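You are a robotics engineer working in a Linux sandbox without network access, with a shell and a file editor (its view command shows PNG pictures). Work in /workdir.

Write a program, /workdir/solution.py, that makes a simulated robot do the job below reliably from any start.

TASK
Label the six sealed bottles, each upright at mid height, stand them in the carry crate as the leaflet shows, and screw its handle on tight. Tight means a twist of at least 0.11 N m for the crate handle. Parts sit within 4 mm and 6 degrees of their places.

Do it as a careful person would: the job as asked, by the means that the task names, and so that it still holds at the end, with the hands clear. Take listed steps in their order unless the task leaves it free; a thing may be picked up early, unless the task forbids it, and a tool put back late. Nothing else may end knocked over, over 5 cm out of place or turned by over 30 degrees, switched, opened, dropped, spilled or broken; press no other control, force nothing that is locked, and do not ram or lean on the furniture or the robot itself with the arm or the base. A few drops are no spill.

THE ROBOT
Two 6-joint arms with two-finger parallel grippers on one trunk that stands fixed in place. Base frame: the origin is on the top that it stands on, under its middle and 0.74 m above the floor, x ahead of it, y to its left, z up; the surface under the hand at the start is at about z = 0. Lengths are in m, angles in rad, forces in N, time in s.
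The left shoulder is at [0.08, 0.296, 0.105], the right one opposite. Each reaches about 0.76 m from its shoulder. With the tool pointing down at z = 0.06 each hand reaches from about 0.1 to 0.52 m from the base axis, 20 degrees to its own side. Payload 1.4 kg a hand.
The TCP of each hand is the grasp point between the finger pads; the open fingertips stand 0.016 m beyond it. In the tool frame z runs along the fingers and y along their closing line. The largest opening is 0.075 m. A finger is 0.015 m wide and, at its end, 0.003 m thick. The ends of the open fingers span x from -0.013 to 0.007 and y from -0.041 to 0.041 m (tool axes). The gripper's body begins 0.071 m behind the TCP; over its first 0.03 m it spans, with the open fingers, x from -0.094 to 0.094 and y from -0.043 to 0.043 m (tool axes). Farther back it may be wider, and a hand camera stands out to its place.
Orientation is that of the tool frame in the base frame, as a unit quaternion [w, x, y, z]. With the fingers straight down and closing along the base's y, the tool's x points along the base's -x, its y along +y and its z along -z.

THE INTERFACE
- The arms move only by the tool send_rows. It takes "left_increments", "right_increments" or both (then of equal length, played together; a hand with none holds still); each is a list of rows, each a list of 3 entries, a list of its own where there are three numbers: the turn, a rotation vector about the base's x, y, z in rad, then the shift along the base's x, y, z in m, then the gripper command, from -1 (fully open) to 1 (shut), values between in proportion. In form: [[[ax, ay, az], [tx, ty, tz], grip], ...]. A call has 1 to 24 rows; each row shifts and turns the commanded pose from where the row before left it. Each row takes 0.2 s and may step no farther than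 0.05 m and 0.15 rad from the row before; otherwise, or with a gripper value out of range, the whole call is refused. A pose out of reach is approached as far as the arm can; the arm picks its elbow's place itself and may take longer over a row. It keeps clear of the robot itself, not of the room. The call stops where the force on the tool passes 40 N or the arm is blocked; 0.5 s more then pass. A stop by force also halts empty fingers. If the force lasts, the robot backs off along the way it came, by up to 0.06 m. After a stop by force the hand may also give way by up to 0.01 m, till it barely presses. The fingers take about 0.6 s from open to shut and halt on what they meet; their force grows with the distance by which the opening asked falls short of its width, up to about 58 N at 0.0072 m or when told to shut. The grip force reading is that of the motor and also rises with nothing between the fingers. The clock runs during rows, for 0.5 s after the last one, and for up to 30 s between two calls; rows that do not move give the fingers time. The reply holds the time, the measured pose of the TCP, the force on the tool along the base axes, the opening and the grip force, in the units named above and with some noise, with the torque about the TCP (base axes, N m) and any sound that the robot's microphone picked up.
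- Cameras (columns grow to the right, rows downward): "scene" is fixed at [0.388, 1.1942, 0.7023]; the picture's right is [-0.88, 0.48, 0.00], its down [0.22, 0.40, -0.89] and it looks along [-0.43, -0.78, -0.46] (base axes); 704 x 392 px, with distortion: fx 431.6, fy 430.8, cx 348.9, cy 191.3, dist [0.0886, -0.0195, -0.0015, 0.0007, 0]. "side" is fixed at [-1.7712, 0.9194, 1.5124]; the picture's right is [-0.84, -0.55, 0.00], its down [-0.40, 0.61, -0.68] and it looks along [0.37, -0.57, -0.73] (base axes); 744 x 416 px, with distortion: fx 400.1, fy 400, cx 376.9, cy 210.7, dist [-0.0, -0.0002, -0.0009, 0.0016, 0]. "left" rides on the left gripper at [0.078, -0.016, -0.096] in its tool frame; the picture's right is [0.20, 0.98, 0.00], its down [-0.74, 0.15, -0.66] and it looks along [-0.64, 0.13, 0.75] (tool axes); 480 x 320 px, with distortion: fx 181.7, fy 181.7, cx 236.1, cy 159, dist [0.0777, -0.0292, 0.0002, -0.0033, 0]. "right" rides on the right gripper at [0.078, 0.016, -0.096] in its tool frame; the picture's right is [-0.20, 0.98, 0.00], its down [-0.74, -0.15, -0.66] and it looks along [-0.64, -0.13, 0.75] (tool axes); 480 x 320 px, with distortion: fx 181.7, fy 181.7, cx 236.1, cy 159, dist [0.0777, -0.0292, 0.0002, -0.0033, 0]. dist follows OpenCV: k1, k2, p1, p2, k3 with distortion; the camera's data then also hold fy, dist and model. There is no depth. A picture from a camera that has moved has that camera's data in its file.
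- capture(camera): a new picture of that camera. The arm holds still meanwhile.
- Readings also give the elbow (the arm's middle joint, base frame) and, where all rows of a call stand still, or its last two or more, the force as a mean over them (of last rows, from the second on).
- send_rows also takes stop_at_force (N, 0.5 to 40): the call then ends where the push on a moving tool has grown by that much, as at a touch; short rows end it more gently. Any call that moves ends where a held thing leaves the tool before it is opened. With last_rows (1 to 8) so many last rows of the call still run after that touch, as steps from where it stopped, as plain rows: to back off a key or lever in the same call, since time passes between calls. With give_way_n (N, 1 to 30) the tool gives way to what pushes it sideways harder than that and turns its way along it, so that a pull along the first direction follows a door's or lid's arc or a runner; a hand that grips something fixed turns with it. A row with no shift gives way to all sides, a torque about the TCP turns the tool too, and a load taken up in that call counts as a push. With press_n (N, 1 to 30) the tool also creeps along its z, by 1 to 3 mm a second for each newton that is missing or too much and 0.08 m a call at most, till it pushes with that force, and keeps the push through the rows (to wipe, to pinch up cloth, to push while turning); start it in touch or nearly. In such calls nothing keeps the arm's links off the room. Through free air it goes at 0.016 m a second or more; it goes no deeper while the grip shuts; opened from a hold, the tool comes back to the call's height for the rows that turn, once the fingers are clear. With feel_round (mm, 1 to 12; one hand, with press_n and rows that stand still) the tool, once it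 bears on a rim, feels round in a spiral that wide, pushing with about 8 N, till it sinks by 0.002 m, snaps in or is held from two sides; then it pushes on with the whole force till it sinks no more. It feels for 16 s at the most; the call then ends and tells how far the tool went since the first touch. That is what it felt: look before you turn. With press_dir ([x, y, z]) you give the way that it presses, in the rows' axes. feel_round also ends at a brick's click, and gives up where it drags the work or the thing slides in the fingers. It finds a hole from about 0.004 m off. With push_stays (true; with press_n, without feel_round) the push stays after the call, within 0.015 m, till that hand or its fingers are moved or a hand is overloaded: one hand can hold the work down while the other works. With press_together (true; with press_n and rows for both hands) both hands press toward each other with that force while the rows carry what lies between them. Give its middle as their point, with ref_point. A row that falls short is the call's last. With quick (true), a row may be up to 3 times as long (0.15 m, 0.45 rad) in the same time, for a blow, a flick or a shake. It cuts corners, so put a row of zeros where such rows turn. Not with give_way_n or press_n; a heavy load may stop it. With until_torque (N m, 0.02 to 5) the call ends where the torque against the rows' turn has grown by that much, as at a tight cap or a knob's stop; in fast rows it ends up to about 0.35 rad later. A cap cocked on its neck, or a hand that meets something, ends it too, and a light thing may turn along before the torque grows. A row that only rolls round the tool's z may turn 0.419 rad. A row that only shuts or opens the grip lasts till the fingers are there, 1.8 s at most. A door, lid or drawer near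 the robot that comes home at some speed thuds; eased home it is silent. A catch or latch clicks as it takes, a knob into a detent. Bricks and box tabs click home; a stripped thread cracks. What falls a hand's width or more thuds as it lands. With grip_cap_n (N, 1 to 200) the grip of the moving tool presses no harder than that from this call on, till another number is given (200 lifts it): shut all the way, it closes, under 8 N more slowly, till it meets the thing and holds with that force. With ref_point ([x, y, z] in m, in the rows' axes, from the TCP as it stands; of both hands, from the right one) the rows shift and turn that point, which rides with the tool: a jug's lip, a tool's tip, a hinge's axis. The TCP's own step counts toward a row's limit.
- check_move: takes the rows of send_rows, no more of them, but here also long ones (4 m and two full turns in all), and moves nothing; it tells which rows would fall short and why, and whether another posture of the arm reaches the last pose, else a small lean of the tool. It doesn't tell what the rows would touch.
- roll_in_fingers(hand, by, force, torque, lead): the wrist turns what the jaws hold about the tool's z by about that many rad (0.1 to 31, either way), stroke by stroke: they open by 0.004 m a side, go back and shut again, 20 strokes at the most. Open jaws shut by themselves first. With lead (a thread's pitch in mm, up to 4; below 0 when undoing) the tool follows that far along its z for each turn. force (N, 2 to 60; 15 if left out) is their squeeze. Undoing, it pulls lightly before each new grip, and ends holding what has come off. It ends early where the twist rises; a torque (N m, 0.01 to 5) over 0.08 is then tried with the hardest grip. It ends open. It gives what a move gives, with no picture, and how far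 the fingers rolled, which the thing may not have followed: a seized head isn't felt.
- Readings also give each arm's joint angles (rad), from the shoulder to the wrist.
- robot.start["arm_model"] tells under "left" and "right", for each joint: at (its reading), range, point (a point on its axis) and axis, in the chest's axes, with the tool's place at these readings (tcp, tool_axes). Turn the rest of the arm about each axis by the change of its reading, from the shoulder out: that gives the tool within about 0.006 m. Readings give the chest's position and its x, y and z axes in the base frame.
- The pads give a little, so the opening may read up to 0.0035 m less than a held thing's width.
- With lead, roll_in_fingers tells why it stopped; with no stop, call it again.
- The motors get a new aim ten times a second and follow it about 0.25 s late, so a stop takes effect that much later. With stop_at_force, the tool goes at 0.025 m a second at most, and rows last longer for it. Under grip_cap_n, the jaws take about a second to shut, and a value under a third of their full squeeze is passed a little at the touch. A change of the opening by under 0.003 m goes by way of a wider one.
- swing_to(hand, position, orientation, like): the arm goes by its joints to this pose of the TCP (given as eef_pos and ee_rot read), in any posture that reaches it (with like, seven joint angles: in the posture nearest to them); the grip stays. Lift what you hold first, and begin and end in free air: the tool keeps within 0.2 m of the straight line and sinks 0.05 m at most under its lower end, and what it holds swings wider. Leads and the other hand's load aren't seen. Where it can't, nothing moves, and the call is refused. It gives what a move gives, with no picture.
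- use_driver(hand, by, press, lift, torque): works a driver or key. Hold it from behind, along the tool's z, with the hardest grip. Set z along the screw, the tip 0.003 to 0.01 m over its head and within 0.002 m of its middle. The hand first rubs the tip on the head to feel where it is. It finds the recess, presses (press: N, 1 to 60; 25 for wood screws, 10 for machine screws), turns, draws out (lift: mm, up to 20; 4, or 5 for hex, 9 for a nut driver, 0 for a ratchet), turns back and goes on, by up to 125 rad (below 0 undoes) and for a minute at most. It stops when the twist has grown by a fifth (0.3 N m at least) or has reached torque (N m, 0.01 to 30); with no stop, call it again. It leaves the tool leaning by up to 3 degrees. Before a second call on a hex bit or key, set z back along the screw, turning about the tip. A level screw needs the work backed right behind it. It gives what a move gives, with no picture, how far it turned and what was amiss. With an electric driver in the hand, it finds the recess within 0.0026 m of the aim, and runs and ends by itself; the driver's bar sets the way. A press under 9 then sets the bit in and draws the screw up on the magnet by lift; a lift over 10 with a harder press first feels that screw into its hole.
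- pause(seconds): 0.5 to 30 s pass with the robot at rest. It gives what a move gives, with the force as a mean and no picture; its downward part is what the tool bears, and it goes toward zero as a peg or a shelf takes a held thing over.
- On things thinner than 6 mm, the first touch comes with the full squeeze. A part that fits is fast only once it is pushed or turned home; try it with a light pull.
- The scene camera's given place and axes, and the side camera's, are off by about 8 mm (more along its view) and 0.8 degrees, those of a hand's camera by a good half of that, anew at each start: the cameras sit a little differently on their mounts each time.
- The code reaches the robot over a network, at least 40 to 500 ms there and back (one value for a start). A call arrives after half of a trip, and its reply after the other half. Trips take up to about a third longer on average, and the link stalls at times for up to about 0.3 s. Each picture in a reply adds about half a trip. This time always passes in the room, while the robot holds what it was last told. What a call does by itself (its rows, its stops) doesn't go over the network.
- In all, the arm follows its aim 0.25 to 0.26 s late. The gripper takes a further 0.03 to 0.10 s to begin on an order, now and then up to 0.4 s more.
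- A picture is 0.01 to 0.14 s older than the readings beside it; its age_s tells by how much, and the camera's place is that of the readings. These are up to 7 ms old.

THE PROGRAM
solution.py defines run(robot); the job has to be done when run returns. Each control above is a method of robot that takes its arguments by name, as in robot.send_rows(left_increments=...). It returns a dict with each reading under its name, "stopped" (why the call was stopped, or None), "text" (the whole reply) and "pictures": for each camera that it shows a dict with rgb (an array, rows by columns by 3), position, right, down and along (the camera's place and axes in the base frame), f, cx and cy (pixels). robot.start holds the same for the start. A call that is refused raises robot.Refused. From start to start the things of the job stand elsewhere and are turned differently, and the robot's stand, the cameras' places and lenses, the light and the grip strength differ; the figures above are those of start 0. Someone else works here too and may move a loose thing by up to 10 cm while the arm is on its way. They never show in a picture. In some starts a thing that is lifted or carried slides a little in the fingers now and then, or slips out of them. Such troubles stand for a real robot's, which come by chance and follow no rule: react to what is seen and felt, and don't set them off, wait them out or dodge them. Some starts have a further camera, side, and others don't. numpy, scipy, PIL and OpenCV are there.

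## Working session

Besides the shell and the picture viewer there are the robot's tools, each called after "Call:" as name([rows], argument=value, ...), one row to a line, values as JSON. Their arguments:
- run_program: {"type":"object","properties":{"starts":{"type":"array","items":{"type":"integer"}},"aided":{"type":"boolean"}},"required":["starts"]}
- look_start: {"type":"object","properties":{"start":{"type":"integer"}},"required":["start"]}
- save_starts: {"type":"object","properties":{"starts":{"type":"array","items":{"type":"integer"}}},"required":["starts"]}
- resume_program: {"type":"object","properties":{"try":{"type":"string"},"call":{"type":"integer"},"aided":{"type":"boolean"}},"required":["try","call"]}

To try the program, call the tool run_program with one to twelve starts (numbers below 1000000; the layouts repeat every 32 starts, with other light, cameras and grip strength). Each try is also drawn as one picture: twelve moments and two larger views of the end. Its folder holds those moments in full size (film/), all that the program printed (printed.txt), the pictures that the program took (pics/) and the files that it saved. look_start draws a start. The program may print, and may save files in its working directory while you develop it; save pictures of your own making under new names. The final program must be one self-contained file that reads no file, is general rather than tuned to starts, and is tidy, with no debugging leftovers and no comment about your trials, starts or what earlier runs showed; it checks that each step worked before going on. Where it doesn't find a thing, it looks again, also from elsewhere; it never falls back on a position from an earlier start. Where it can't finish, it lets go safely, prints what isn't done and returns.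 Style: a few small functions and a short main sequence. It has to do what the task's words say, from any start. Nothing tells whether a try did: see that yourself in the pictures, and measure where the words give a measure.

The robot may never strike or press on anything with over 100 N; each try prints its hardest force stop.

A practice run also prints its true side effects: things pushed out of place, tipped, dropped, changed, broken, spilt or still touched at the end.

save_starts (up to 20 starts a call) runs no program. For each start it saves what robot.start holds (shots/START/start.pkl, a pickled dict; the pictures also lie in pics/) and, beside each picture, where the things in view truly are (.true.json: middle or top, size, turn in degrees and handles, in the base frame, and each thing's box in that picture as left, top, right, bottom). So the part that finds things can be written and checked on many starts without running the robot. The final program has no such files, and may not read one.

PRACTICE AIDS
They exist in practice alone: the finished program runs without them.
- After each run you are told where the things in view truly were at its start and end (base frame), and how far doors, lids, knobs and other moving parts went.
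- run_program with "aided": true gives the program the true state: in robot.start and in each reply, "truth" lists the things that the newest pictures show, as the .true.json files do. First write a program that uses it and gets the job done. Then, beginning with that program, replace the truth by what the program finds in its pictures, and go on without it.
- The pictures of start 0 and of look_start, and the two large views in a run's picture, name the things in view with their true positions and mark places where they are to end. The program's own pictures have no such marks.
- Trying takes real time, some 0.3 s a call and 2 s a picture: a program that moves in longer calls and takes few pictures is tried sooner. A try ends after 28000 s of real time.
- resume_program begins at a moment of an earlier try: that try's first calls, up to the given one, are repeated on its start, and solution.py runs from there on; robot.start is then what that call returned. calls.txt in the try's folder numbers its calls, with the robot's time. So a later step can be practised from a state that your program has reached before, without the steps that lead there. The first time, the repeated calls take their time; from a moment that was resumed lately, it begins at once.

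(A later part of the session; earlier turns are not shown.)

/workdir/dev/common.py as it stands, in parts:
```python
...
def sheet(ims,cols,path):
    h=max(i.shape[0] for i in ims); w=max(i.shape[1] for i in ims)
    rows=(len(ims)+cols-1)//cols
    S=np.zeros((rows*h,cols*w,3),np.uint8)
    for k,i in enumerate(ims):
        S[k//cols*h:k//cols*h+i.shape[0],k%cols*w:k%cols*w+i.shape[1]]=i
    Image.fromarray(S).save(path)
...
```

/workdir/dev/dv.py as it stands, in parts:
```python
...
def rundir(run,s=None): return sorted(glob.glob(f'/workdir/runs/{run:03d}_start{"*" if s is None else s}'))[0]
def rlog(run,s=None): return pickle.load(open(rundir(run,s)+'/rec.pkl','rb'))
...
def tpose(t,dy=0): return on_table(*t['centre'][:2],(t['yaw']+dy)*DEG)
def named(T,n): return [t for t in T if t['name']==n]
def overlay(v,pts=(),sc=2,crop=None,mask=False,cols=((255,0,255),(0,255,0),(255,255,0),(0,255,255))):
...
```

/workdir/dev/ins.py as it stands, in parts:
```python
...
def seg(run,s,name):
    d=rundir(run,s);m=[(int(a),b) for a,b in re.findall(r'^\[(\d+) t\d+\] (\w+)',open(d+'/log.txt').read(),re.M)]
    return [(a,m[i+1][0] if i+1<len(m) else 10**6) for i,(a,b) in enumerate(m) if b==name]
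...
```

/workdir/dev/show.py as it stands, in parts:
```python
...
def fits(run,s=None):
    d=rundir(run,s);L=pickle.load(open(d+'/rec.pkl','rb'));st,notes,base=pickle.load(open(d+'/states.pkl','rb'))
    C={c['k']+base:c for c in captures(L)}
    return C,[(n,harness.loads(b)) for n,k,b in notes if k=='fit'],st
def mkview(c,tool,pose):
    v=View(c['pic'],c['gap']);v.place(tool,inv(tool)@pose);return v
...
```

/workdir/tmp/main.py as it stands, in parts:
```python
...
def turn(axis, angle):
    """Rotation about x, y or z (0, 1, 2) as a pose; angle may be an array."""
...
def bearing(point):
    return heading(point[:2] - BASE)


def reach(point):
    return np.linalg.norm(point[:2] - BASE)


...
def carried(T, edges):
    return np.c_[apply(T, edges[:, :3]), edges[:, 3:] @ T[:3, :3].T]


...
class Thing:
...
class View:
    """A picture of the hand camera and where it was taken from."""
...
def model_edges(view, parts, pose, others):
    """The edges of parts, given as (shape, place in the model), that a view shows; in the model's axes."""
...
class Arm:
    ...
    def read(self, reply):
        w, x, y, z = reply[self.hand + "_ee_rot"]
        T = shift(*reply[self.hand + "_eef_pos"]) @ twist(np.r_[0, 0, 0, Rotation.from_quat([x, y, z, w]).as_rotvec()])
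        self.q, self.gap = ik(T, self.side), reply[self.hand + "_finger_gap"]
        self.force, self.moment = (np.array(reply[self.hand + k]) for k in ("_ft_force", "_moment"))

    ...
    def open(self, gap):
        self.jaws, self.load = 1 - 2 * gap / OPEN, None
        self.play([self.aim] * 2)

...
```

Call:
run_program(starts=[200002,200003,200007,100009,100010,100011], aided=true)

```text
start 200002: the program ran to its end; ended at 1670 s after 715 calls; force stops 0; side effects: none; picture: runs/037_start200002/film.png
truly, at the start (base frame, m): carry crate middle [0.424, 0.429, 0.031], turned -88.0 degrees; sealed bottle middle [0.231, 0.654, 0.079], turned -73.0 degrees; sticky label middle [0.25, 0.194, 0.042], turned -167.0 degrees; sealed bottle middle [0.28, 0.528, 0.079], turned 116.0 degrees; sticky label middle [0.261, 0.14, 0.042], turned -167.0 degrees; sealed bottle middle [0.38, 0.591, 0.079], turned 113.0 degrees; sticky label middle [0.273, 0.086, 0.042], turned -167.0 degrees; sealed bottle middle [0.214, 0.74, 0.079], turned -69.0 degrees; sticky label middle [0.314, 0.208, 0.042], turned -167.0 degrees; sealed bottle middle [0.33, 0.683, 0.079], turned 175.0 degrees; sticky label middle [0.326, 0.154, 0.042], turned -167.0 degrees; sealed bottle middle [0.454, 0.705, 0.079], turned -146.0 degrees; sticky label middle [0.338, 0.101, 0.042], turned -167.0 degrees; crate handle middle [0.436, 0.175, 0.088], turned -123.0 degrees; drip tray middle [0.428, -0.315, 0.011], turned -90.0 degrees; stand base middle [0.318, -0.315, 0.111], turned -90.0 degrees
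truly, at the end (base frame, m): carry crate middle [0.426, 0.43, 0.031], turned -89.0 degrees; sealed bottle middle [0.394, 0.375, 0.083], turned 109.0 degrees; sticky label middle [0.25, 0.194, 0.042], turned -167.0 degrees; sealed bottle middle [0.392, 0.43, 0.083], turned -63.0 degrees; sealed bottle middle [0.389, 0.486, 0.083], turned -66.0 degrees; sealed bottle middle [0.461, 0.431, 0.083], turned -69.0 degrees; sticky label middle [0.314, 0.208, 0.042], turned -167.0 degrees; sealed bottle middle [0.46, 0.486, 0.083], turned 176.0 degrees; sticky label middle [0.326, 0.154, 0.042], turned -167.0 degrees; sealed bottle middle [0.463, 0.377, 0.083], turned -143.0 degrees; sticky label middle [0.338, 0.101, 0.042], turned -167.0 degrees; crate handle middle [0.426, 0.43, 0.126], turned -84.0 degrees; stand base middle [0.318, -0.315, 0.111], turned -90.0 degrees; bottle cradle middle [0.253, 0.395, 0.018], turned -90.0 degrees; drip tray middle [0.428, -0.315, 0.011], turned -90.0 degrees; spacer middle [0.223, -0.175, 0.025], turned -90.0 degrees
461 setback: out of reach
506 setback: something is in the way
551 setback: something is in the way
596 setback: something is in the way
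641 setback: something is in the way
715 done
ran to the end at call 715 t 1669.9

start 200003: the program ran to its end; ended at 2415 s after 1028 calls; force stops 0; side effects: none; picture: runs/037_start200003/film.png
truly, at the start (base frame, m): carry crate middle [0.41, 0.389, 0.031], turned -153.0 degrees; sealed bottle middle [0.141, 0.457, 0.079], turned 127.0 degrees; sticky label middle [0.191, 0.222, 0.042], turned -162.0 degrees; sealed bottle middle [0.337, 0.554, 0.079], turned -148.0 degrees; sticky label middle [0.207, 0.169, 0.042], turned -162.0 degrees; sealed bottle middle [0.482, 0.573, 0.079], turned -148.0 degrees; sticky label middle [0.224, 0.117, 0.042], turned -162.0 degrees; sealed bottle middle [0.249, 0.634, 0.079], turned -115.0 degrees; sticky label middle [0.254, 0.242, 0.042], turned -162.0 degrees; sealed bottle middle [0.371, 0.675, 0.079], turned 117.0 degrees; sticky label middle [0.27, 0.189, 0.042], turned -162.0 degrees; sealed bottle middle [0.545, 0.675, 0.079], turned -14.0 degrees; sticky label middle [0.287, 0.137, 0.042], turned -162.0 degrees; crate handle middle [0.453, 0.175, 0.088], turned -115.0 degrees; drip tray middle [0.428, -0.315, 0.011], turned -90.0 degrees; stand base middle [0.318, -0.315, 0.111], turned -90.0 degrees
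truly, at the end (base frame, m): carry crate middle [0.405, 0.391, 0.031], turned -154.0 degrees; sealed bottle middle [0.34, 0.396, 0.083], turned -116.0 degrees; sticky label middle [0.191, 0.222, 0.042], turned -162.0 degrees; sealed bottle middle [0.442, 0.446, 0.083], turned -32.0 degrees; sticky label middle [0.207, 0.169, 0.042], turned -162.0 degrees; sealed bottle middle [0.392, 0.422, 0.083], turned -33.0 degrees; sticky label middle [0.224, 0.117, 0.042], turned -162.0 degrees; sealed bottle middle [0.372, 0.335, 0.083], turned 116.0 degrees; sticky label middle [0.254, 0.242, 0.042], turned -162.0 degrees; sealed bottle middle [0.472, 0.385, 0.083], turned 54.0 degrees; sealed bottle middle [0.423, 0.359, 0.083], turned -77.0 degrees; sticky label middle [0.287, 0.137, 0.042], turned -162.0 degrees; crate handle middle [0.385, 0.243, 0.024], turned -148.0 degrees; stand base middle [0.318, -0.315, 0.111], turned -90.0 degrees; bottle cradle middle [0.253, 0.394, 0.018], turned -90.0 degrees; drip tray middle [0.428, -0.315, 0.011], turned -90.0 degrees
58 setback: something is in the way
196 setback: the bottle does not go into its cell
331 setback: the bottle does not go into its cell
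548 setback: a thing is not where it was
795 setback: the bottle does not go into its cell
1017 setback: the handle does not go onto its stud
1028 not done: 1 handle to screw tight
ran to the end at call 1028 t 2414.4

start 200007: the program ran to its end; ended at 1724 s after 798 calls; force stops 0; side effects: none; picture: runs/037_start200007/film.png
truly, at the start (base frame, m): carry crate middle [0.422, 0.313, 0.031], turned -169.0 degrees; sealed bottle middle [0.142, 0.404, 0.079], turned 88.0 degrees; sticky label middle [0.295, 0.163, 0.042], turned 144.0 degrees; sealed bottle middle [0.35, 0.453, 0.079], turned -42.0 degrees; sticky label middle [0.263, 0.118, 0.042], turned 144.0 degrees; sealed bottle middle [0.441, 0.45, 0.079], turned -105.0 degrees; sticky label middle [0.231, 0.074, 0.042], turned 144.0 degrees; sealed bottle middle [0.087, 0.488, 0.079], turned -4.0 degrees; sticky label middle [0.349, 0.124, 0.042], turned 144.0 degrees; sealed bottle middle [0.265, 0.528, 0.079], turned 118.0 degrees; sticky label middle [0.316, 0.079, 0.042], turned 144.0 degrees; sealed bottle middle [0.505, 0.61, 0.079], turned -171.0 degrees; sticky label middle [0.284, 0.035, 0.042], turned 144.0 degrees; crate handle middle [0.479, 0.175, 0.088], turned -66.0 degrees; filling funnel middle [0.436, -0.203, 0.041], turned -90.0 degrees; filling funnel middle [0.348, -0.203, 0.041], turned -90.0 degrees
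truly, at the end (base frame, m): carry crate middle [0.419, 0.312, 0.031], turned -170.0 degrees; sealed bottle middle [0.142, 0.404, 0.079], turned 88.0 degrees; sealed bottle middle [0.35, 0.453, 0.079], turned -42.0 degrees; sealed bottle middle [0.441, 0.45, 0.079], turned -105.0 degrees; sealed bottle middle [0.087, 0.488, 0.079], turned -4.0 degrees; sealed bottle middle [0.257, 0.491, 0.079], turned 119.0 degrees; sealed bottle middle [0.505, 0.61, 0.079], turned -171.0 degrees; crate handle middle [0.479, 0.175, 0.088], turned -66.0 degrees; stand base middle [0.318, -0.415, 0.111], turned -90.0 degrees; thumb nut middle [0.223, -0.332, 0.008], turned 90.0 degrees; spacer middle [0.223, -0.275, 0.025], turned -90.0 degrees; filling funnel middle [0.26, -0.203, 0.041], turned -90.0 degrees; filling funnel middle [0.348, -0.203, 0.041], turned -90.0 degrees; drip tray middle [0.428, -0.415, 0.011], turned -90.0 degrees; funnel rack middle [0.348, -0.203, 0.017], turned 0.0 degrees; filling funnel middle [0.436, -0.203, 0.041], turned -90.0 degrees
131 setback: the bottle does not go into its cell
259 setback: the bottle does not go into its cell
393 setback: the bottle does not go into its cell
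518 setback: the bottle does not go into its cell
652 setback: the bottle does not go into its cell
788 setback: the bottle does not go into its cell
798 not done: 6 bottles to crate, 1 handle to screw tight
ran to the end at call 798 t 1723.8

start 100009: the program ran to its end; ended at 1337 s after 668 calls; force stops 0; side effects: none; picture: runs/037_start100009/film.png
truly, at the start (base frame, m): carry crate middle [0.425, 0.171, 0.031], turned -86.0 degrees; sealed bottle middle [0.173, 0.32, 0.079], turned -65.0 degrees; sticky label middle [0.294, 0.026, 0.042], turned 172.0 degrees; sealed bottle middle [0.309, 0.338, 0.079], turned 174.0 degrees; sticky label middle [0.287, -0.029, 0.042], turned 172.0 degrees; sealed bottle middle [0.434, 0.342, 0.079], turned -106.0 degrees; sticky label middle [0.279, -0.083, 0.042], turned 172.0 degrees; sealed bottle middle [0.255, 0.528, 0.079], turned -175.0 degrees; sticky label middle [0.36, 0.016, 0.042], turned 172.0 degrees; sealed bottle middle [0.358, 0.51, 0.079], turned 177.0 degrees; sticky label middle [0.352, -0.038, 0.042], turned 172.0 degrees; sealed bottle middle [0.494, 0.505, 0.079], turned -62.0 degrees; sticky label middle [0.344, -0.093, 0.042], turned 172.0 degrees; crate handle middle [0.459, 0.0, 0.088], turned -103.0 degrees; filling funnel middle [0.436, -0.303, 0.041], turned -90.0 degrees; filling funnel middle [0.348, -0.303, 0.041], turned -90.0 degrees
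truly, at the end (base frame, m): carry crate middle [0.416, 0.171, 0.031], turned -90.0 degrees; sealed bottle middle [0.16, 0.117, 0.079], turned 139.0 degrees; sticky label middle [0.294, 0.026, 0.042], turned 172.0 degrees; sealed bottle middle [0.309, 0.338, 0.079], turned 174.0 degrees; sticky label middle [0.287, -0.029, 0.042], turned 172.0 degrees; sealed bottle middle [0.434, 0.342, 0.079], turned -106.0 degrees; sticky label middle [0.279, -0.083, 0.042], turned 172.0 degrees; sealed bottle middle [0.452, 0.171, 0.083], turned -174.0 degrees; sticky label middle [0.36, 0.016, 0.042], turned 172.0 degrees; sealed bottle middle [0.452, 0.115, 0.083], turned -178.0 degrees; sticky label middle [0.352, -0.038, 0.042], turned 172.0 degrees; sealed bottle middle [0.498, 0.511, 0.079], turned -63.0 degrees; sticky label middle [0.344, -0.093, 0.042], turned 172.0 degrees; crate handle middle [0.459, 0.0, 0.088], turned -103.0 degrees; filling funnel middle [0.26, -0.303, 0.041], turned -90.0 degrees; spacer middle [0.223, -0.375, 0.025], turned -90.0 degrees
121 setback: the bottle does not go into its cell
247 setback: the bottle does not go into its cell
453 setback: a thing is not where it was
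570 setback: the bottle does not go into its cell
622 setback: a thing is not where it was
665 setback: a thing is not where it was
668 not done: 4 bottles to crate, 1 handle to screw tight
ran to the end at call 668 t 1336.5

start 100010: the program ran to its end; ended at 1585 s after 740 calls; force stops 0; side effects: none; picture: runs/037_start100010/film.png
truly, at the start (base frame, m): carry crate middle [0.417, 0.342, 0.031], turned -18.0 degrees; sealed bottle middle [0.256, 0.543, 0.079], turned -91.0 degrees; sticky label middle [0.273, 0.194, 0.042], turned 170.0 degrees; sealed bottle middle [0.334, 0.525, 0.079], turned -37.0 degrees; sticky label middle [0.263, 0.14, 0.042], turned 170.0 degrees; sealed bottle middle [0.465, 0.535, 0.079], turned -110.0 degrees; sealed bottle middle [0.105, 0.516, 0.079], turned 25.0 degrees; sticky label middle [0.338, 0.182, 0.042], turned 170.0 degrees; sealed bottle middle [0.277, 0.651, 0.079], turned -79.0 degrees; sticky label middle [0.328, 0.128, 0.042], turned 170.0 degrees; sealed bottle middle [0.491, 0.704, 0.079], turned 77.0 degrees; sticky label middle [0.318, 0.074, 0.042], turned 170.0 degrees; crate handle middle [0.471, 0.167, 0.088], turned -106.0 degrees; drip tray middle [0.428, -0.315, 0.011], turned -90.0 degrees; stand base middle [0.318, -0.315, 0.111], turned -90.0 degrees; funnel rail middle [0.509, -0.315, 0.018], turned -90.0 degrees
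truly, at the end (base frame, m): carry crate middle [0.414, 0.339, 0.031], turned -19.0 degrees; sealed bottle middle [0.402, 0.305, 0.083], turned 168.0 degrees; sticky label middle [0.273, 0.194, 0.042], turned 170.0 degrees; sealed bottle middle [0.457, 0.287, 0.083], turned -147.0 degrees; sticky label middle [0.263, 0.14, 0.042], turned 170.0 degrees; sealed bottle middle [0.352, 0.324, 0.083], turned 140.0 degrees; sticky label middle [0.253, 0.086, 0.042], turned 170.0 degrees; sealed bottle middle [0.479, 0.355, 0.083], turned 96.0 degrees; sticky label middle [0.338, 0.182, 0.042], turned 170.0 degrees; sealed bottle middle [0.427, 0.371, 0.083], turned -7.0 degrees; sticky label middle [0.328, 0.128, 0.042], turned 170.0 degrees; sealed bottle middle [0.374, 0.39, 0.083], turned 148.0 degrees; sticky label middle [0.318, 0.074, 0.042], turned 170.0 degrees; crate handle middle [0.4, 0.222, 0.013], turned -112.0 degrees; stand base middle [0.318, -0.315, 0.111], turned -90.0 degrees; bottle cradle middle [0.253, 0.395, 0.018], turned -90.0 degrees
127 setback: the bottle does not go into its cell
349 setback: the grip missed
599 setback: the handle does not go onto its stud
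607 setback: a move was refused: -1.0026666666666668 is not a number from -1 to 1
650 setback: a thing is not where it was
693 setback: a thing is not where it was
736 setback: a thing is not where it was
739 not done: 1 handle to screw tight
ran to the end at call 739 t 1584.7

start 100011: the program ran to its end; ended at 1361 s after 536 calls; force stops 0; side effects: none; picture: runs/037_start100011/film.png
truly, at the start (base frame, m): carry crate middle [0.361, 0.284, 0.031], turned -70.0 degrees; sealed bottle middle [0.136, 0.438, 0.079], turned 14.0 degrees; sticky label middle [0.166, 0.105, 0.042], turned -174.0 degrees; sealed bottle middle [0.278, 0.452, 0.079], turned -78.0 degrees; sealed bottle middle [0.389, 0.529, 0.079], turned 68.0 degrees; sealed bottle middle [0.149, 0.58, 0.079], turned 74.0 degrees; sticky label middle [0.231, 0.111, 0.042], turned -174.0 degrees; sealed bottle middle [0.302, 0.572, 0.079], turned 109.0 degrees; sealed bottle middle [0.441, 0.62, 0.079], turned -11.0 degrees; crate handle middle [0.345, 0.058, 0.088], turned -82.0 degrees; filling funnel middle [0.386, -0.203, 0.041], turned -90.0 degrees; filling funnel middle [0.298, -0.203, 0.041], turned -90.0 degrees; drip tray middle [0.378, -0.415, 0.011], turned -90.0 degrees; funnel rail middle [0.459, -0.415, 0.018], turned -90.0 degrees; rail rest middle [0.459, -0.415, 0.007], turned -90.0 degrees; funnel rack middle [0.298, -0.203, 0.017], turned 0.0 degrees
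truly, at the end (base frame, m): carry crate middle [0.36, 0.282, 0.031], turned -70.0 degrees; sealed bottle middle [0.348, 0.217, 0.083], turned -147.0 degrees; sticky label middle [0.166, 0.105, 0.042], turned -174.0 degrees; sealed bottle middle [0.327, 0.27, 0.083], turned 124.0 degrees; sealed bottle middle [0.308, 0.324, 0.083], turned -92.0 degrees; sealed bottle middle [0.394, 0.293, 0.083], turned 94.0 degrees; sticky label middle [0.231, 0.111, 0.042], turned -174.0 degrees; sealed bottle middle [0.413, 0.242, 0.083], turned 129.0 degrees; sealed bottle middle [0.375, 0.346, 0.083], turned 10.0 degrees; crate handle middle [0.36, 0.282, 0.126], turned -1.0 degrees; stand base middle [0.269, -0.415, 0.111], turned -90.0 degrees; thumb nut middle [0.173, -0.332, 0.008], turned 90.0 degrees; spacer middle [0.173, -0.275, 0.025], turned -90.0 degrees; drip tray middle [0.378, -0.415, 0.011], turned -90.0 degrees; filling funnel middle [0.21, -0.203, 0.041], turned -90.0 degrees; filling funnel middle [0.298, -0.203, 0.041], turned -90.0 degrees
347 setback: the handle does not go onto its stud
536 done
ran to the end at call 536 t 1360.8
```

```bash
cd /workdir/dev; for s in 200002 200003 200007 100009 100010 100011; do echo == $s; grep -E "put_in_crate|lower_in|load |fit crate views 1" ../runs/037_start$s/log.txt | awk '/put_in_crate/{printf "\n%s ",$1} /lower_in/{printf "%s ",substr($3,1,1)} / load /{match($0,/\] \[[^]]*\] err \[[^]]*\]/); } ' ; echo; done; sed -n '/put_in_crate/,$p' ../runs/037_start200007/log.txt | head -32 | cut -c1-170
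```

```text
== 200002

[50 F T 
[84 F F F F F F T 
[177 T 
[216 F F T 
[276 T 
[317 T 
== 200003

[48 F 
[116 F F F F F F F F F 
[254 F F F F F F F F F 
[388 F F F T 
[450 F F F T 
[597 F F F T 
[658 T 
[695 T 
[734 F F F F F F F F F 
[852 T 
== 200007

[50 F F F F F F F F F 
[187 F F F F F F F F F 
[315 F F F F F F F F F 
[449 F F F F F F F F F 
[575 F F F F F F F F F 
[708 F F F F F F F F F 
== 100009

[49 F F F F F F F F F 
[177 F F F F F F F F F 
[304 F F F F F T 
[369 F F F F F T 
[502 F F F F F F F F F 
== 100010

[49 F F F F F F F F F 
[186 F F F F F F F F T 
[277 T 
[302 T 
[326 T 
[414 T 
[437 T 
== 100011

[50 T 
[74 T 
[99 T 
[123 T 
[149 T 
[187 T 
[50 t96] put_in_crate
   52 load [-3.2 -1.3  0.2] [ 0.5 -1.1 -0. ] err [ 1.6 -0.5] z 155.0 tilt 13 yaw -78.4/41.0
   52 fit crate views 1 move [ 0.7 -2.  -0.2] rot [ 0.  -0.1 -0.3] hits 0.68 err [ 2.9 -2. ] z 31.0 tilt 0 yaw 11.3/-169.0
      share table 0.04
   56 settle [ 0.4 -0.5  0. ] [-0.2  0.1 -0.1] pitch 29
   62 lower_in False force [-3.  0. -4.]
   66 settle [-0.1  0.6 -1. ] [0.  0.2 0.1] pitch 29
   71 lower_in False force [-4.1 -0.4 -5.3]
   73 settle [-0.1 -0.7  0.5] [-0.3 -0.1 -0.2] pitch 29
   78 lower_in False force [-2.3 -0.2 -4.6]
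   80 load [ 0.2 -0.  -0.2] [ 0.1  0.  -0. ] err [1.4 0.1] z 158.0 tilt 15 yaw -79.1/41.0
   80 fit crate views 1 move [ 1.   1.2 -0.2] rot [ 0.  -0.   0.2] hits 0.69 err [ 3.9 -0.8] z 31.0 tilt 0 yaw 11.5/-169.0
      share table 0.05
   84 settle [ 0.1 -0.2 -0.3] [-0.2 -0.1 -0.2] pitch 29
   88 lower_in False force [-5.5  0.4 -6.6]
   90 settle [-1.  0. -0.] [-0.   0.2  0.2] pitch 29
   95 lower_in False force [-3.1 -0.4 -4.9]
   99 settle [-0.9  0.1 -0.2] [-0.   0.1 -0.4] pitch 29
   104 lower_in False force [-3.4 -0.5 -5.4]
   106 load [ 0.3  0.  -0.1] [-0.   0.1  0. ] err [ 2.  -0.2] z 158.0 tilt 15 yaw -78.8/41.0
   106 fit crate views 1 move [-0.  -0.5 -0.3] rot [ 0.  -0.1 -0.3] hits 0.68 err [ 3.8 -1.3] z 31.0 tilt 0 yaw 11.2/-169.0
      share table 0.05
   110 settle [0.5 1.  0.2] [ 0.1 -0.1  0.3] pitch 29
   115 lower_in False force [-5.5 -0.4 -6.8]
   117 settle [ 0.1 -0.6 -0. ] [ 0.  -0.  -0.1] pitch 29
   122 lower_in False force [-2.9  0.3 -3.8]
   124 settle [-0.2  0.2  0.7] [-0.  0. -0.] pitch 29
   130 lower_in False force [-5.  -0.2 -5.7]
   131 PRINT setback: the bottle does not go into its cell
[131 t288] let_go
[132 t290] put_back
   134 load [-0.   1.2  0.2] [-0.4  0.   0. ] err [-3.   3.1] z 109.0 tilt 1 yaw -0.7/118.0
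```

```bash
cd /workdir/dev; python ins.py 37 200007 50 | head -34; python ins.py 37 100010 49 | head -16;  python ins.py 37 100011 50 | head -14
```

```text
51 17 mid [-38.  13.  74.] tilt 13 tcp [-51.  13.  63.] F [-1.  0. -2.]
53 8 mid [35. 13. 66.] tilt 13 tcp [22. 13. 57.] F [-5.  0. -5.]
54 13 mid [37. 13. 42.] tilt 12 tcp [24. 11. 34.] F [-0.  0. -3.]
55 12 mid [39. 12. 50.] tilt 13 tcp [25. 11. 40.] F [-0. -0. -3.]
56 12 mid [42. 11. 52.] tilt 14 tcp [27. 11. 42.] F [-0.  0. -3.]
57 6 mid [40. 12. 41.] tilt 14 tcp [26. 11. 32.] F [ 2.  1. -2.]
58 5 mid [40. 12. 36.] tilt 14 tcp [25. 11. 27.] F [ 2.  1. -2.]
59 6 mid [36. 12. 34.] tilt 15 tcp [21. 11. 24.] F [ 2. -0. -2.]
60 11 mid [44. 13. 32.] tilt 8 tcp [36. 12. 25.] F [-2. -0. -3.]
61 9 mid [51. 13. 24.] tilt 5 tcp [47. 13. 18.] F [-2. -0. -4.]
62 13 mid [40. 13. 57.] tilt 15 tcp [25. 12. 45.] F [-3. -0. -4.]
63 3 mid [42. 11. 76.] tilt 15 tcp [26.  9. 66.] F [-5. -0. -6.]
64 13 mid [40. 10. 52.] tilt 14 tcp [26.  8. 42.] F [-0.  0. -3.]
65 12 mid [41.  9. 52.] tilt 14 tcp [27.  8. 42.] F [ 0. -0. -2.]
66 12 mid [41.  9. 50.] tilt 14 tcp [26.  8. 41.] F [ 1.  0. -2.]
67 6 mid [39.  9. 42.] tilt 13 tcp [25.  8. 33.] F [ 3. -1. -2.]
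68 5 mid [39. 11. 37.] tilt 13 tcp [25.  9. 27.] F [ 0.  1. -2.]
69 6 mid [36. 10. 34.] tilt 14 tcp [21. 10. 24.] F [ 3. -0. -0.]
70 11 mid [44. 12. 34.] tilt 8 tcp [35. 10. 26.] F [-3.  1. -4.]
71 10 mid [40. 11. 56.] tilt 15 tcp [25.  9. 45.] F [-4. -1. -5.]
72 3 mid [42. 14. 76.] tilt 15 tcp [26. 14. 66.] F [-4. -1. -5.]
73 13 mid [41. 14. 53.] tilt 14 tcp [26. 15. 43.] F [-1.  1. -3.]
74 6 mid [40. 15. 41.] tilt 13 tcp [26. 15. 32.] F [ 2.  0. -1.]
75 5 mid [39. 15. 34.] tilt 13 tcp [25. 15. 25.] F [ 1.  0. -2.]
76 6 mid [36. 14. 32.] tilt 14 tcp [21. 15. 22.] F [ 3.  1. -0.]
77 11 mid [44. 16. 34.] tilt 8 tcp [37. 15. 25.] F [-4. -1. -5.]
78 10 mid [40. 16. 55.] tilt 15 tcp [26. 16. 45.] F [-2. -0. -5.]
79 8 mid [-22.  13.  76.] tilt 15 tcp [-39.  13.  66.] F [ 3.  1. -1.]
81 8 mid [49. 16. 74.] tilt 15 tcp [34. 15. 64.] F [-5. -1. -6.]
82 13 mid [49. 15. 53.] tilt 14 tcp [34. 14. 43.] F [-2.  0. -3.]
83 12 mid [50. 13. 50.] tilt 14 tcp [36. 13. 41.] F [ 0. -0. -3.]
84 12 mid [50. 13. 52.] tilt 14 tcp [35. 13. 42.] F [-1.  0. -3.]
85 6 mid [48. 13. 41.] tilt 13 tcp [35. 13. 32.] F [ 3.  0. -1.]
86 5 mid [47. 13. 39.] tilt 14 tcp [33. 13. 30.] F [1. 1. 1.]
50 24 mid [-123.   -5.  186.] tilt 24 tcp [-143.   -5.  183.] F [ 2.  1. -2.]
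51 7 mid [-95. -10.  69.] tilt 13 tcp [-105.   -4.   66.] F [-0.  1. -1.]
53 7 mid [-25.  -9.  67.] tilt 14 tcp [-36.  -3.  64.] F [ 1. -0. -2.]
54 13 mid [-24.  -4.  44.] tilt 14 tcp [-34.   0.  42.] F [ 0. -0. -3.]
55 12 mid [-21.  -3.  50.] tilt 15 tcp [-32.   1.  48.] F [ 1.  0. -2.]
56 12 mid [-18.  -4.  53.] tilt 16 tcp [-31.   1.  50.] F [ 0.  0. -3.]
57 6 mid [-18.  -5.  46.] tilt 16 tcp [-31.   1.  44.] F [ 3. -1. -1.]
58 5 mid [-17.  -5.  39.] tilt 16 tcp [-30.   0.  37.] F [ 2.  1. -0.]
59 6 mid [-20.  -3.  36.] tilt 17 tcp [-34.   1.  34.] F [ 3. -1. -0.]
60 11 mid [-11.  -3.  34.] tilt 10 tcp [-17.   1.  31.] F [-4.  1. -5.]
61 9 mid [-5. -2. 25.] tilt 6 tcp [-7.  1. 23.] F [-3.  0. -4.]
62 13 mid [-15.  -2.  58.] tilt 17 tcp [-30.   2.  54.] F [-3.  1. -4.]
63 3 mid [-16.  -4.  78.] tilt 17 tcp [-30.  -1.  74.] F [-4.  1. -6.]
64 13 mid [-16.  -8.  54.] tilt 16 tcp [-29.  -4.  51.] F [ 1. -0. -2.]
65 12 mid [-17.  -9.  53.] tilt 16 tcp [-30.  -4.  50.] F [-1.  0. -3.]
66 6 mid [-17.  -8.  44.] tilt 16 tcp [-30.  -3.  42.] F [ 4. -0.  0.]
51 24 mid [-101.   -1.   67.] tilt 12 tcp [-108.   -1.   64.] F [ 3. -1.  0.]
53 8 mid [-33.  -1.  61.] tilt 13 tcp [-41.  -0.  57.] F [-3. -1. -4.]
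54 13 mid [-26.  -1.  46.] tilt 14 tcp [-36.   0.  42.] F [ 0. -1. -3.]
55 12 mid [-19.   1.  46.] tilt 15 tcp [-30.   1.  41.] F [ 0. -1. -3.]
56 12 mid [-18.   1.  50.] tilt 15 tcp [-29.   1.  45.] F [-1. -0. -3.]
57 6 mid [-19.   1.  42.] tilt 15 tcp [-30.   1.  38.] F [ 2. -0. -0.]
58 4 mid [-19.   1.  37.] tilt 15 tcp [-31.  -0.  32.] F [ 1. -0. -1.]
59 6 mid [-22.   0.  34.] tilt 16 tcp [-34.   0.  30.] F [ 3.  0. -1.]
60 11 mid [-14.   0.  30.] tilt 10 tcp [-19.  -0.  25.] F [-3.  0. -3.]
61 9 mid [-6.  1. 20.] tilt 6 tcp [-6. -0. 16.] F [-1. -0. -2.]
62 7 mid [-3.  0. 13.] tilt 4 tcp [-2. -1.  9.] F [-2.  0. -4.]
63 6 mid [-0.  1.  4.] tilt 1 tcp [ 4. -1. -1.] F [-3. -0. -3.]
64 1 mid [-0.  1.  4.] tilt 1 tcp [ 4. -1. -1.] F [-0. -0. -1.]
```

```bash
cd /workdir/dev; cat > ins2.py <<'EOF'
"""ins2.py run starts: per attempt the lowest true bottom height, tilt, lateral error"""
from ins import *
run=int(sys.argv[1])
for s in sys.argv[2:]:
    L=rlog(run,s);crate=None;ends=[(int(a),b) for a,b in re.findall(r'(\d+) lower_in (\w)',open(rundir(run,s)+'/log.txt').read())]
    for a,b in seg(run,s,'put_in_crate'):
        out=[];prev=a+2
        for e,ok in [x for x in ends if a<x[0]<=b]:
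            rows=[]
            for k in range(prev+1,e+1):
                n,kw,r=L[k];T=r.get('truth') or [];crate=(named(T,'carry crate') or [crate])[0]
                if n!='send_rows' or not named(T,'sealed bottle'): continue
                p=np.array(r['left_eef_pos']);B=min(named(T,'sealed bottle'),key=lambda t:np.linalg.norm(t['centre']-p+[0,0,.07]))
                rows.append((1000*B['centre'][2]-78.5*np.cos(B['tilt']*DEG)-4,B['tilt'],np.array(B['centre']),r['left_ft_force'][2]))
            prev=e;z,t,c,F=min(rows,key=lambda r:r[0])
            cell=min(((tpose(crate)@q)[:3,3] for q in CELLS),key=lambda q:np.linalg.norm(q-c));d=1000*turn(2,-bearing(cell))[:3,:3]@(c-cell)
            out.append('%s z%d/t%d/%d,%d/F%d'%(ok,z,t,d[0],d[1],max(r[3] for r in rows)))
        print(s,a,'r%.2f'%reach(cell),'  '.join(out))
EOF
python ins2.py 37 200002 200003 200007 100009 100010 100011
```

```text
200002 50 r0.44 F z12/t3/-2,-1/F0  T z2/t0/0,-1/F2
200002 84 r0.42 F z32/t8/-11,0/F0  F z22/t4/-4,0/F0  F z21/t4/-3,2/F0  F z40/t16/-9,0/F1  F z32/t10/-14,0/F0  F z40/t16/-12,-4/F2  T z4/t1/1,1/F1
200002 177 r0.41 T z3/t0/1,0/F0
200002 216 r0.38 F z13/t2/0,0/F0  F z13/t2/0,-2/F0  T z3/t1/1,1/F0
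200002 276 r0.35 T z3/t1/2,0/F0
200002 317 r0.34 T z2/t1/2,1/F1
200003 48 r0.37 F z31/t14/12,4/F10
200003 116 r0.42 F z33/t9/-12,-1/F0  F z14/t3/-1,0/F0  F z22/t4/-4,2/F0  F z34/t9/-7,0/F0  F z44/t15/-21,-1/F1  F z45/t16/-11,-5/F0  F z34/t10/-9,3/F0  F z35/t11/-14,-2/F0  F z34/t10/-14,2/F0
200003 254 r0.42 F z33/t9/-12,-1/F0  F z33/t9/-12,-2/F0  F z32/t9/-12,1/F0  F z34/t9/-8,-1/F0  F z44/t15/-22,-2/F1  F z46/t16/-11,-7/F0  F z5/t0/0,2/F0  F z41/t16/-22,-5/F0  F z34/t10/-13,2/F0
200003 388 r0.42 F z32/t8/-11,-1/F0  F z43/t13/-19,-5/F2  F z21/t3/-4,0/F0  T z4/t1/2,-1/F0
200003 450 r0.41 F z23/t5/-5,-3/F0  F z7/t1/1,-2/F0  F z14/t3/-2,0/F0  T z3/t1/2,-2/F0
200003 597 r0.36 F z44/t15/-22,-3/F1  F z44/t15/-20,-5/F2  F z15/t3/-4,2/F0  T z4/t0/1,0/F0
200003 658 r0.35 T z4/t1/1,-2/F0
200003 695 r0.31 T z6/t2/0,0/F0
200003 734 r0.30 F z46/t11/-25,0/F6  F z47/t11/-24,-3/F3  F z46/t10/-27,4/F4  F z39/t12/-17,0/F0  F z45/t11/-34,0/F3  F z47/t10/-21,-7/F3  F z41/t13/-18,4/F0  F z45/t11/-31,-5/F2  F z45/t11/-32,7/F2
200003 852 r0.30 T z2/t0/0,0/F0
200007 50 r0.42 F z23/t5/-4,0/F-1  F z33/t8/-11,-1/F0  F z33/t8/-10,2/F0  F z40/t15/-10,0/F0  F z33/t9/-13,0/F0  F z35/t8/-7,-1/F2  F z35/t8/-7,3/F0  F z33/t9/-12,-1/F0  F z23/t5/-4,2/F0
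200007 187 r0.42 F z22/t4/-3,0/F0  F z32/t8/-11,-1/F0  F z33/t8/-9,2/F0  F z40/t14/-6,0/F1  F z43/t13/-20,0/F1  F z45/t13/-8,-6/F0  F z40/t15/-11,5/F0  F z34/t9/-12,-1/F0  F z33/t9/-11,2/F0
200007 315 r0.42 F z14/t2/-1,0/F-1  F z32/t8/-10,-1/F0  F z22/t4/-3,1/F0  F z40/t15/-8,0/F2  F z15/t3/-1,0/F0  F z45/t15/-6,-5/F3  F z40/t15/-10,5/F1  F z32/t8/-11,-1/F0  F z22/t4/-4,3/F1
200007 449 r0.42 F z33/t8/-11,-1/F0  F z45/t14/-14,-6/F1  F z32/t8/-11,0/F0  F z35/t8/-7,0/F2  F z43/t14/-21,0/F2  F z45/t15/-7,-5/F1  F z40/t15/-10,5/F1  F z44/t14/-19,-7/F2  F z33/t8/-12,3/F0
200007 575 r0.42 F z22/t4/-2,-1/F0  F z44/t14/-16,-6/F1  F z22/t4/-3,1/F-1  F z40/t15/-9,-1/F2  F z43/t13/-20,-1/F2  F z45/t14/-7,-7/F0  F z40/t15/-11,5/F1  F z34/t9/-12,-2/F0  F z14/t2/-1,2/F0
200007 708 r0.42 F z34/t8/-10,-1/F0  F z23/t4/-3,-2/F0  F z14/t2/-1,1/F0  F z40/t15/-9,-2/F1  F z43/t13/-20,-2/F2  F z45/t13/-9,-8/F1  F z40/t15/-11,4/F1  F z35/t9/-13,-2/F1  F z33/t8/-12,2/F0
100009 49 r0.44 F z31/t9/-13,0/F0  F z30/t9/-11,-2/F0  F z31/t9/-10,2/F-2  F z43/t16/-8,-2/F2  F z31/t10/-13,0/F0  F z45/t15/-9,-7/F2  F z41/t15/-12,5/F2  F z33/t10/-12,-1/F0  F z40/t17/-14,6/F1
100009 177 r0.43 F z22/t6/-5,0/F-1  F z26/t9/-10,-3/F-1  F z26/t9/-10,1/F1  F z41/t15/-8,0/F2  F z25/t10/-12,0/F1  F z42/t15/-10,-2/F5  F z42/t15/-10,6/F4  F z23/t10/-11,0/F0  F z40/t16/-13,5/F2
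100009 304 r0.43 F z31/t10/-10,0/F0  F z13/t3/-2,-2/F0  F z39/t17/-16,3/F0  F z39/t16/-14,0/F1  F z33/t10/-13,1/F0  T z4/t1/1,-1/F0
100009 369 r0.41 F z22/t6/-6,0/F0  F z14/t4/-2,-1/F0  F z31/t6/-7,2/F0  F z14/t2/-1,-1/F0  F z24/t6/-9,0/F1  T z5/t1/0,-2/F0
100009 502 r0.40 F z45/t10/13,-7/F3  F z48/t13/-29,-9/F2  F z48/t13/-31,-2/F2  F z43/t13/-19,-4/F1  F z48/t13/-33,-5/F1  F z45/t15/-22,-7/F2  F z27/t4/-5,3/F0  F z48/t13/-28,-9/F0  F z48/t13/-28,1/F0
100010 49 r0.42 F z24/t6/-7,-2/F0  F z34/t11/-12,-3/F0  F z25/t7/-7,0/F0  F z34/t10/-11,-4/F0  F z36/t11/-16,-2/F0  F z43/t18/-12,-10/F0  F z34/t10/-11,0/F0  F z44/t18/-22,-6/F0  F z35/t11/-15,0/F0
100010 186 r0.42 F z23/t6/-6,-1/F0  F z23/t6/-6,-2/F0  F z24/t6/-6,0/F0  F z33/t15/-17,-2/F1  F z23/t6/-7,0/F0  F z41/t17/-12,-7/F2  F z22/t5/-4,1/F0  F z42/t16/-19,-4/F0  T z5/t2/-2,2/F0
100010 277 r0.39 T z4/t1/0,-1/F0
100010 302 r0.37 T z3/t1/0,-1/F0
100010 326 r0.34 T z3/t1/1,0/F0
100010 414 r0.32 T z1/t1/1,-1/F0
100010 437 r0.29 T z1/t1/2,-2/F1
100011 50 r0.36 T z2/t1/0,0/F0
100011 74 r0.33 T z4/t2/0,0/F0
100011 99 r0.32 T z3/t1/0,-2/F0
100011 123 r0.30 T z3/t3/-1,-1/F0
100011 149 r0.27 T z2/t1/0,0/F0
100011 187 r0.25 T z4/t1/-2,0/F0
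```

```bash
cd /workdir/dev; f(){ awk -v a=$2 -v b=$3 '{n=$1; gsub(/\[/,"",n); if (n+0>0) c=n+0; if (c>=a && c<=b) print}' ../runs/037_start$1/log.txt | cut -c1-${4:-160}; }; f 200003 48 59; python ins.py 37 200003 48 | head -12; echo; f 200003 728 742;  python ins.py 37 200003 734 | head -9; echo; f 200003 540 549; echo; f 100009 440 454; f 100009 496 510; f 100009 615 623;f 100009 660 666; echo; f 100010 343 350
```

```text
   48 gap 31.7 > 31.4
[48 t96] put_in_crate
   50 load [ 6.2  0.5 -1.2] [-0.1  1.7  0. ] err [-0.6  0.2] z 131.0 tilt 13 yaw -64.8/-176.0
   50 fit crate views 1 move [ 1.   2.  -0.7] rot [-0.  -0.1 -0.4] hits 0.60 err [ 1.5 -1.3] z 31.0 tilt 0 yaw 25.5/-153.0
      share table 0.05
   54 settle [ 6.9 -1.   7.6] [ 0.  -2.5 -0.2] pitch 32
   56 lower_in False force [-0.4 -1.4  1. ]
   58 PRINT setback: something is in the way
[58 t121] let_go
[59 t123] put_back
49 17 mid [-44.   6.  50.] tilt 13 tcp [-57.   6.  62.] F [1. 0. 0.]
51 8 mid [ 1.  4. 44.] tilt 4 tcp [12.  6. 58.] F [-5. -1. -7.]
52 13 mid [ 9.  4. 41.] tilt 6 tcp [22.  6. 54.] F [-5. -1. -1.]
53 12 mid [13.  5. 41.] tilt 9 tcp [29.  8. 53.] F [-1. -1.  3.]
54 12 mid [14.  5. 41.] tilt 9 tcp [30.  8. 53.] F [-5. -1.  4.]
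55 6 mid [17.  4. 42.] tilt 12 tcp [36.  8. 52.] F [ 1. -1. 11.]
56 2 mid [13.  4. 30.] tilt 14 tcp [35.  8. 41.] F [-1. -1.  1.]
57 3 mid [ 7.  4. 34.] tilt 9 tcp [24.  7. 46.] F [-2. -1. -3.]
58 13 mid [5. 4. 6.] tilt 6 tcp [18.  7. 20.] F [-1. -1. -3.]

   729 fit bottle views 1 move [ 6.5 -3.6  0.8] rot [-0.4  0.1  0. ] hits 0.54 err [3.2 0.1] z 79.0 tilt 0 yaw 75.9/-158.0
      share table 0.00
   731 settle [-0.1 -0.3 -0.1] [-0.2  0.1 -0.2] pitch 15
   734 gap 32.0 > 32.0
[734 t1683] put_in_crate
   736 load [-1.9 -0.2  1.6] [ 0. -1. -0.] err [6.9 5.4] z 146.0 tilt 10 yaw 115.6/-116.0
   736 fit crate views 1 move [-1.4 -1.1  0.9] rot [-0.   0.2 -1.2] hits 0.46 err [-1.  -0.5] z 31.0 tilt 0 yaw 24.8/-154.0
      share table 0.00
   740 settle [-0.1 -0.6 -0.7] [-0.1 -0.2 -0.2] pitch 29
735 22 mid [-99.  -4.  64.] tilt 10 tcp [-108.   -2.   60.] F [1. 1. 1.]
737 7 mid [-39.   0.  62.] tilt 8 tcp [-46.   1.  58.] F [-2. -0. -4.]
738 13 mid [-34.   1.  48.] tilt 9 tcp [-41.   1.  43.] F [ 0.  0. -2.]
739 12 mid [-25.   0.  50.] tilt 11 tcp [-35.   0.  46.] F [ 0. -0. -2.]
740 12 mid [-26.  -0.  52.] tilt 11 tcp [-36.  -0.  47.] F [-0.  0. -3.]
741 6 mid [-27.  -0.  46.] tilt 11 tcp [-36.  -0.  42.] F [2. 1. 3.]
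742 5 mid [-28.   0.  48.] tilt 12 tcp [-38.   1.  42.] F [-0. -1.  6.]
743 4 mid [-25.   0.  52.] tilt 12 tcp [-36.   0.  47.] F [-2.  0. -4.]
744 3 mid [-24.  -3.  72.] tilt 12 tcp [-34.  -3.  66.] F [-1.  1. -4.]

   540 gap 30.9 > 30.9
[540 t1242] stand_down r 0.62 az 37
   544 settle [-0.6 -0.9 -0.4] [-0.1  0.2 -0.1] pitch 55
   548 fit bottle views 1 move [-0.3  1.2 -0.1] rot [-0.  0. -0.] hits 0.22 err [-4.9 -1.8] z 79.0 tilt 0 yaw -109.0/-121.0
   548 PRINT setback: a thing is not where it was
[548 t1262] let_go

   442 gap 32.0 > 32.0
[442 t906] stand_down r 0.12 az 11
   446 settle [-0.7  0.1 -0.5] [ 0.2 -0.1 -0. ] pitch 20
   450 fit bottle views 1 move [4.9 9.1 0.3] rot [-0.1  0.1 -0. ] hits 0.36 err [ 0.  -6.2] z 79.0 tilt 0 yaw -154.1/139.0
      share table 0.00
[450 t924] pick_up
   453 fit bottle views 1 move [14.6  7.7  0.4] rot [ 0.  0. -0.] hits 0.23 err [26.  13.3] z 79.0 tilt 0 yaw -0.0/-62.0
   453 PRINT setback: a thing is not where it was
[453 t931] let_go
   496 fit bottle views 1 move [-4.4  1.9 -0.1] rot [ 0.1 -0.1  0. ] hits 0.53 err [7.2 2.9] z 79.0 tilt 0 yaw -0.0/-62.0
      share table 0.00
   499 settle [7.8 4.7 2.1] [ 0.8 -2.  -0.1] pitch 19
   502 gap 29.1 > 29.0
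[502 t1019] put_in_crate
   504 load [3.3 0.9 0. ] [-0.3  0.5  0. ] err [15.2  0.2] z 138.0 tilt 9 yaw -0.3/-65.0
   504 fit crate views 1 move [-0.8  1.3  3.5] rot [-0.2  0.   0.1] hits 0.48 err [ 2.7 -3.5] z 31.0 tilt 0 yaw 90.0/-90.0
      share table 0.00
   508 settle [ 0.4  0.1 -0.6] [ 0.2 -0.1  0.1] pitch 35
   620 fit crate views 19 move [-0.7 -1.6  1. ] rot [-0.3  0.1  0.8] hits 0.49 err [ 4.2 -3.1] z 31.0 tilt 0 yaw 90.1/-90.0
   620 fit crate views 19 move [ 0.2 -0.1  1. ] rot [-0.3  0.1  0.2] hits 0.49 err [ 4.2 -3.1] z 31.0 tilt 0 yaw 90.2/-90.0
   620 fit crate views 19 move [-0.1  0.3  0.9] rot [-0.2  0.6  0.4] hits 0.22 err [-48.1  -2.7] z 31.0 tilt 0 yaw 90.4/-90.0
   620 fit cradle views 19 move [-0.   0.3  1.6] rot [-0.3  0.1  0.1] hits 0.43 err [ 2.  -0.9] z 18.0 tilt 0 yaw -90.1/-90.0
   620 fit cradle views 19 move [-1.   2.1  1.6] rot [-0.2  0.1 -0. ] hits 0.44 err [ 2.  -0.9] z 18.0 tilt 0 yaw -90.0/-90.0
   620 fit cradle views 19 move [-0.8  0.1  0.4] rot [-0.1 -0.1 -0.2] hits 0.21 err [ 2.2 33.1] z 18.0 tilt 0 yaw 89.8/-90.0
   620 fit label views 19 move [ 1.  -0.6  0.4] rot [ 0.1 -0.3  0.5] hits 0.39 
   620 fit label views 19 move [ 4.9 -4.4 -3.1] rot [-0.1 -0.1 -0.3] hits 0.24 
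   620 fit label views 19 move [ 2.4 -1.   0.5] rot [-0.2  0.   1.5] hits 0.19 
   620 fit label views 19 move [ 2.7  0.9 -0. ] rot [-0.  -0.1  0.9] hits 0.20 
   620 fit handle views 19 move [ 1.4  1.2 -0.7] rot [-0.1  0.1 -1.3] hits 0.48 err [ 5.7 -6.2] z 88.0 tilt 0 yaw 74.4/-103.0
   620 fit handle views 19 move [ 4.2 -1.8 -0.8] rot [-0.2  0.1 -0.1] hits 0.51 err [ 5.2 -5.8] z 88.0 tilt 0 yaw 79.9/-103.0
   620 fit handle views 19 move [-3.1 -0.7 -0.3] rot [ 0.  -0.  -1.8] hits 0.21 err [-30.1  19.3] z 88.0 tilt 0 yaw 143.2/-103.0
   620 fit bottle views 19 move [ 2.6  1.1 -0.1] rot [ 0.  -0.1  0. ] hits 0.48 err [ 5.6 -0.9] z 79.0 tilt 0 yaw 0.0/174.0
   620 fit bottle views 19 move [ 3.2  1.2 -1. ] rot [0.3 0.2 0. ] hits 0.56 err [ 5.2 -0.8] z 79.0 tilt 0 yaw 0.0/-106.0
   620 fit bottle views 19 move [ 9.3  4.3 -3. ] rot [-0.  -0.1  0. ] hits 0.47 err [11.3  1.3] z 79.0 tilt 0 yaw -0.0/-63.0
   620 fit bottle views 19 move [-1.8 -1.   3.5] rot [-0.4  0.4  0. ] hits 0.50 err [ 2.2 -2. ] z 79.0 tilt 0 yaw -154.1/139.0
[620 t1221] pick_up
   622 fit bottle views 1 move [15.  14.8 -0.6] rot [ 0.1  0.  -0. ] hits 0.22 err [26.2 16. ] z 79.0 tilt 0 yaw -0.0/-63.0
   622 PRINT setback: a thing is not where it was
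[622 t1256] let_go
   663 fit crate views 19 move [-0.2  0.8  1.3] rot [-0.3  0.3  0.2] hits 0.49 err [ 4.  -2.3] z 31.0 tilt 0 yaw 90.4/-90.0
   663 fit crate views 19 move [0.  0.7 1.3] rot [-0.3  0.2  0.4] hits 0.50 err [ 4.  -2.3] z 31.0 tilt 0 yaw 90.4/-90.0
   663 fit crate views 19 move [-0.8  0.7  1.3] rot [0.  0.3 1.1] hits 0.20 err [-48.8  -2.3] z 31.0 tilt 0 yaw 91.1/-90.0
   663 fit cradle views 19 move [-0.2  0.7  2.4] rot [-0.3  0.1  0.2] hits 0.45 err [ 1.8 -0.2] z 18.0 tilt 0 yaw -89.9/-90.0
   663 fit cradle views 19 move [-1.3 -1.1  2.4] rot [-0.3  0.1  0. ] hits 0.45 err [ 1.7 -0.1] z 18.0 tilt 0 yaw -90.0/-90.0
   663 fit cradle views 19 move [-0.9 -0.1  1.3] rot [-0.  -0.1  0. ] hits 0.20 err [ 2.1 36.9] z 18.0 tilt 0 yaw 90.0/-90.0
   663 fit label views 19 move [0.5 1.4 1.6] rot [ 0.3 -0.4  0.3] hits 0.40 
   663 fit label views 19 move [ 4.2 -3.6 -4.8] rot [-0.1  0.1  2. ] hits 0.26 
   663 fit label views 19 move [ 1.6 -3.8  2.5] rot [-0.  -0.  -0.2] hits 0.22 
   663 fit label views 19 move [3.2 1.6 1.9] rot [ 0.  -0.1  2. ] hits 0.25 
   663 fit handle views 19 move [-0.2  2.1 -0.5] rot [-0.2  0.2  0.3] hits 0.49 err [ 5.5 -4.1] z 88.0 tilt 0 yaw 74.7/-103.0
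   663 fit handle views 19 move [ 4.6 -4.2 -0.4] rot [-0.3  0.2 -2.2] hits 0.50 err [ 5.6 -4.2] z 88.0 tilt 0 yaw 77.8/-103.0
   663 fit handle views 19 move [ 2.7 -0.6 -0.4] rot [-0.   0.1  0.2] hits 0.17 err [-24.3  23.4] z 88.0 tilt 0 yaw 130.2/-103.0
   663 fit bottle views 19 move [2.2 1.2 0.2] rot [ 0.  -0.3  0. ] hits 0.47 err [ 5.2 -0.8] z 79.0 tilt 0 yaw -0.0/174.0
   663 fit bottle views 19 move [ 2.3  1.8 -0.7] rot [0.2 0.2 0. ] hits 0.54 err [ 4.3 -0.2] z 79.0 tilt 0 yaw 0.0/-106.0
   663 fit bottle views 19 move [ 6.4  4.2 -2.5] rot [ 0.  -0.1 -0. ] hits 0.45 err [8.4 1.2] z 79.0 tilt 0 yaw -0.0/-63.0
   663 fit bottle views 19 move [-1.1 -1.2  3. ] rot [-0.1  0.6  0. ] hits 0.48 err [ 2.9 -2.2] z 79.0 tilt 0 yaw -154.1/139.0
[663 t1296] pick_up
   665 fit bottle views 1 move [ 7.7  7.1 -0.2] rot [-0.1 -0.1 -0. ] hits 0.27 err [16.1  8.3] z 79.0 tilt 0 yaw -0.0/-63.0
   665 PRINT setback: a thing is not where it was
[665 t1330] let_go

   344 fit bottle views 1 move [1.5 4.6 1.3] rot [ 0.1  0.  -0. ] hits 0.48 err [4.5 2.3] z 79.0 tilt 0 yaw 0.0/77.0
      share table 0.00
   347 settle [-1.2 -1.1 -7.2] [-0.9  0.7 -0. ] pitch 40
   349 PRINT setback: the grip missed
[349 t744] let_go
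```

```bash
cd /workdir/dev; cat > ov.py <<'EOF'
"""ov.py run s:call ... : fitted edges (red) over the picture; SC scale, CR crop"""
from show import *
ims=[];sc=float(os.environ.get('SC',1.3));cr=eval(os.environ.get('CR','None'))
for a in sys.argv[2:]:
    s,call=a.split(':');call=int(call);C,F,st=fits(int(sys.argv[1]),s);f=[x for n,x in F if n==call]
    if f:
        shape,pose,move,parts,others,tool,cam=f[0];v=mkview(C[call],tool,cam);O=[harness.Thing(s,p) for s,p in others];parts=parts or [(shape,np.eye(4))]
        E=[carried(move@pose,model_edges(v,parts,move@pose,O))[::2]]
        if os.environ.get('LD'): E=[carried(others[-1][1],model_edges(v,[(others[-1][0],np.eye(4))],others[-1][1],[]))]
        im=overlay(v,E,sc,cr,cols=((255,0,0),))
    else: im=overlay(View(C[call]['pic'],.07),[],sc,cr)
    ims.append(txt(im,a))
sheet(ims,int(os.environ.get('N',2)),'/workdir/tmp/a.png')
EOF
LD=1 SC=3.3 CR=195,125,290,320 N=4 python ov.py 37 200003:50 200003:736 100009:504 200007:52; cp ../tmp/a.png ../tmp/b.png; python ov.py 37 200003:548 100009:453 100009:665 100010:344
```

```text
(no output)
```

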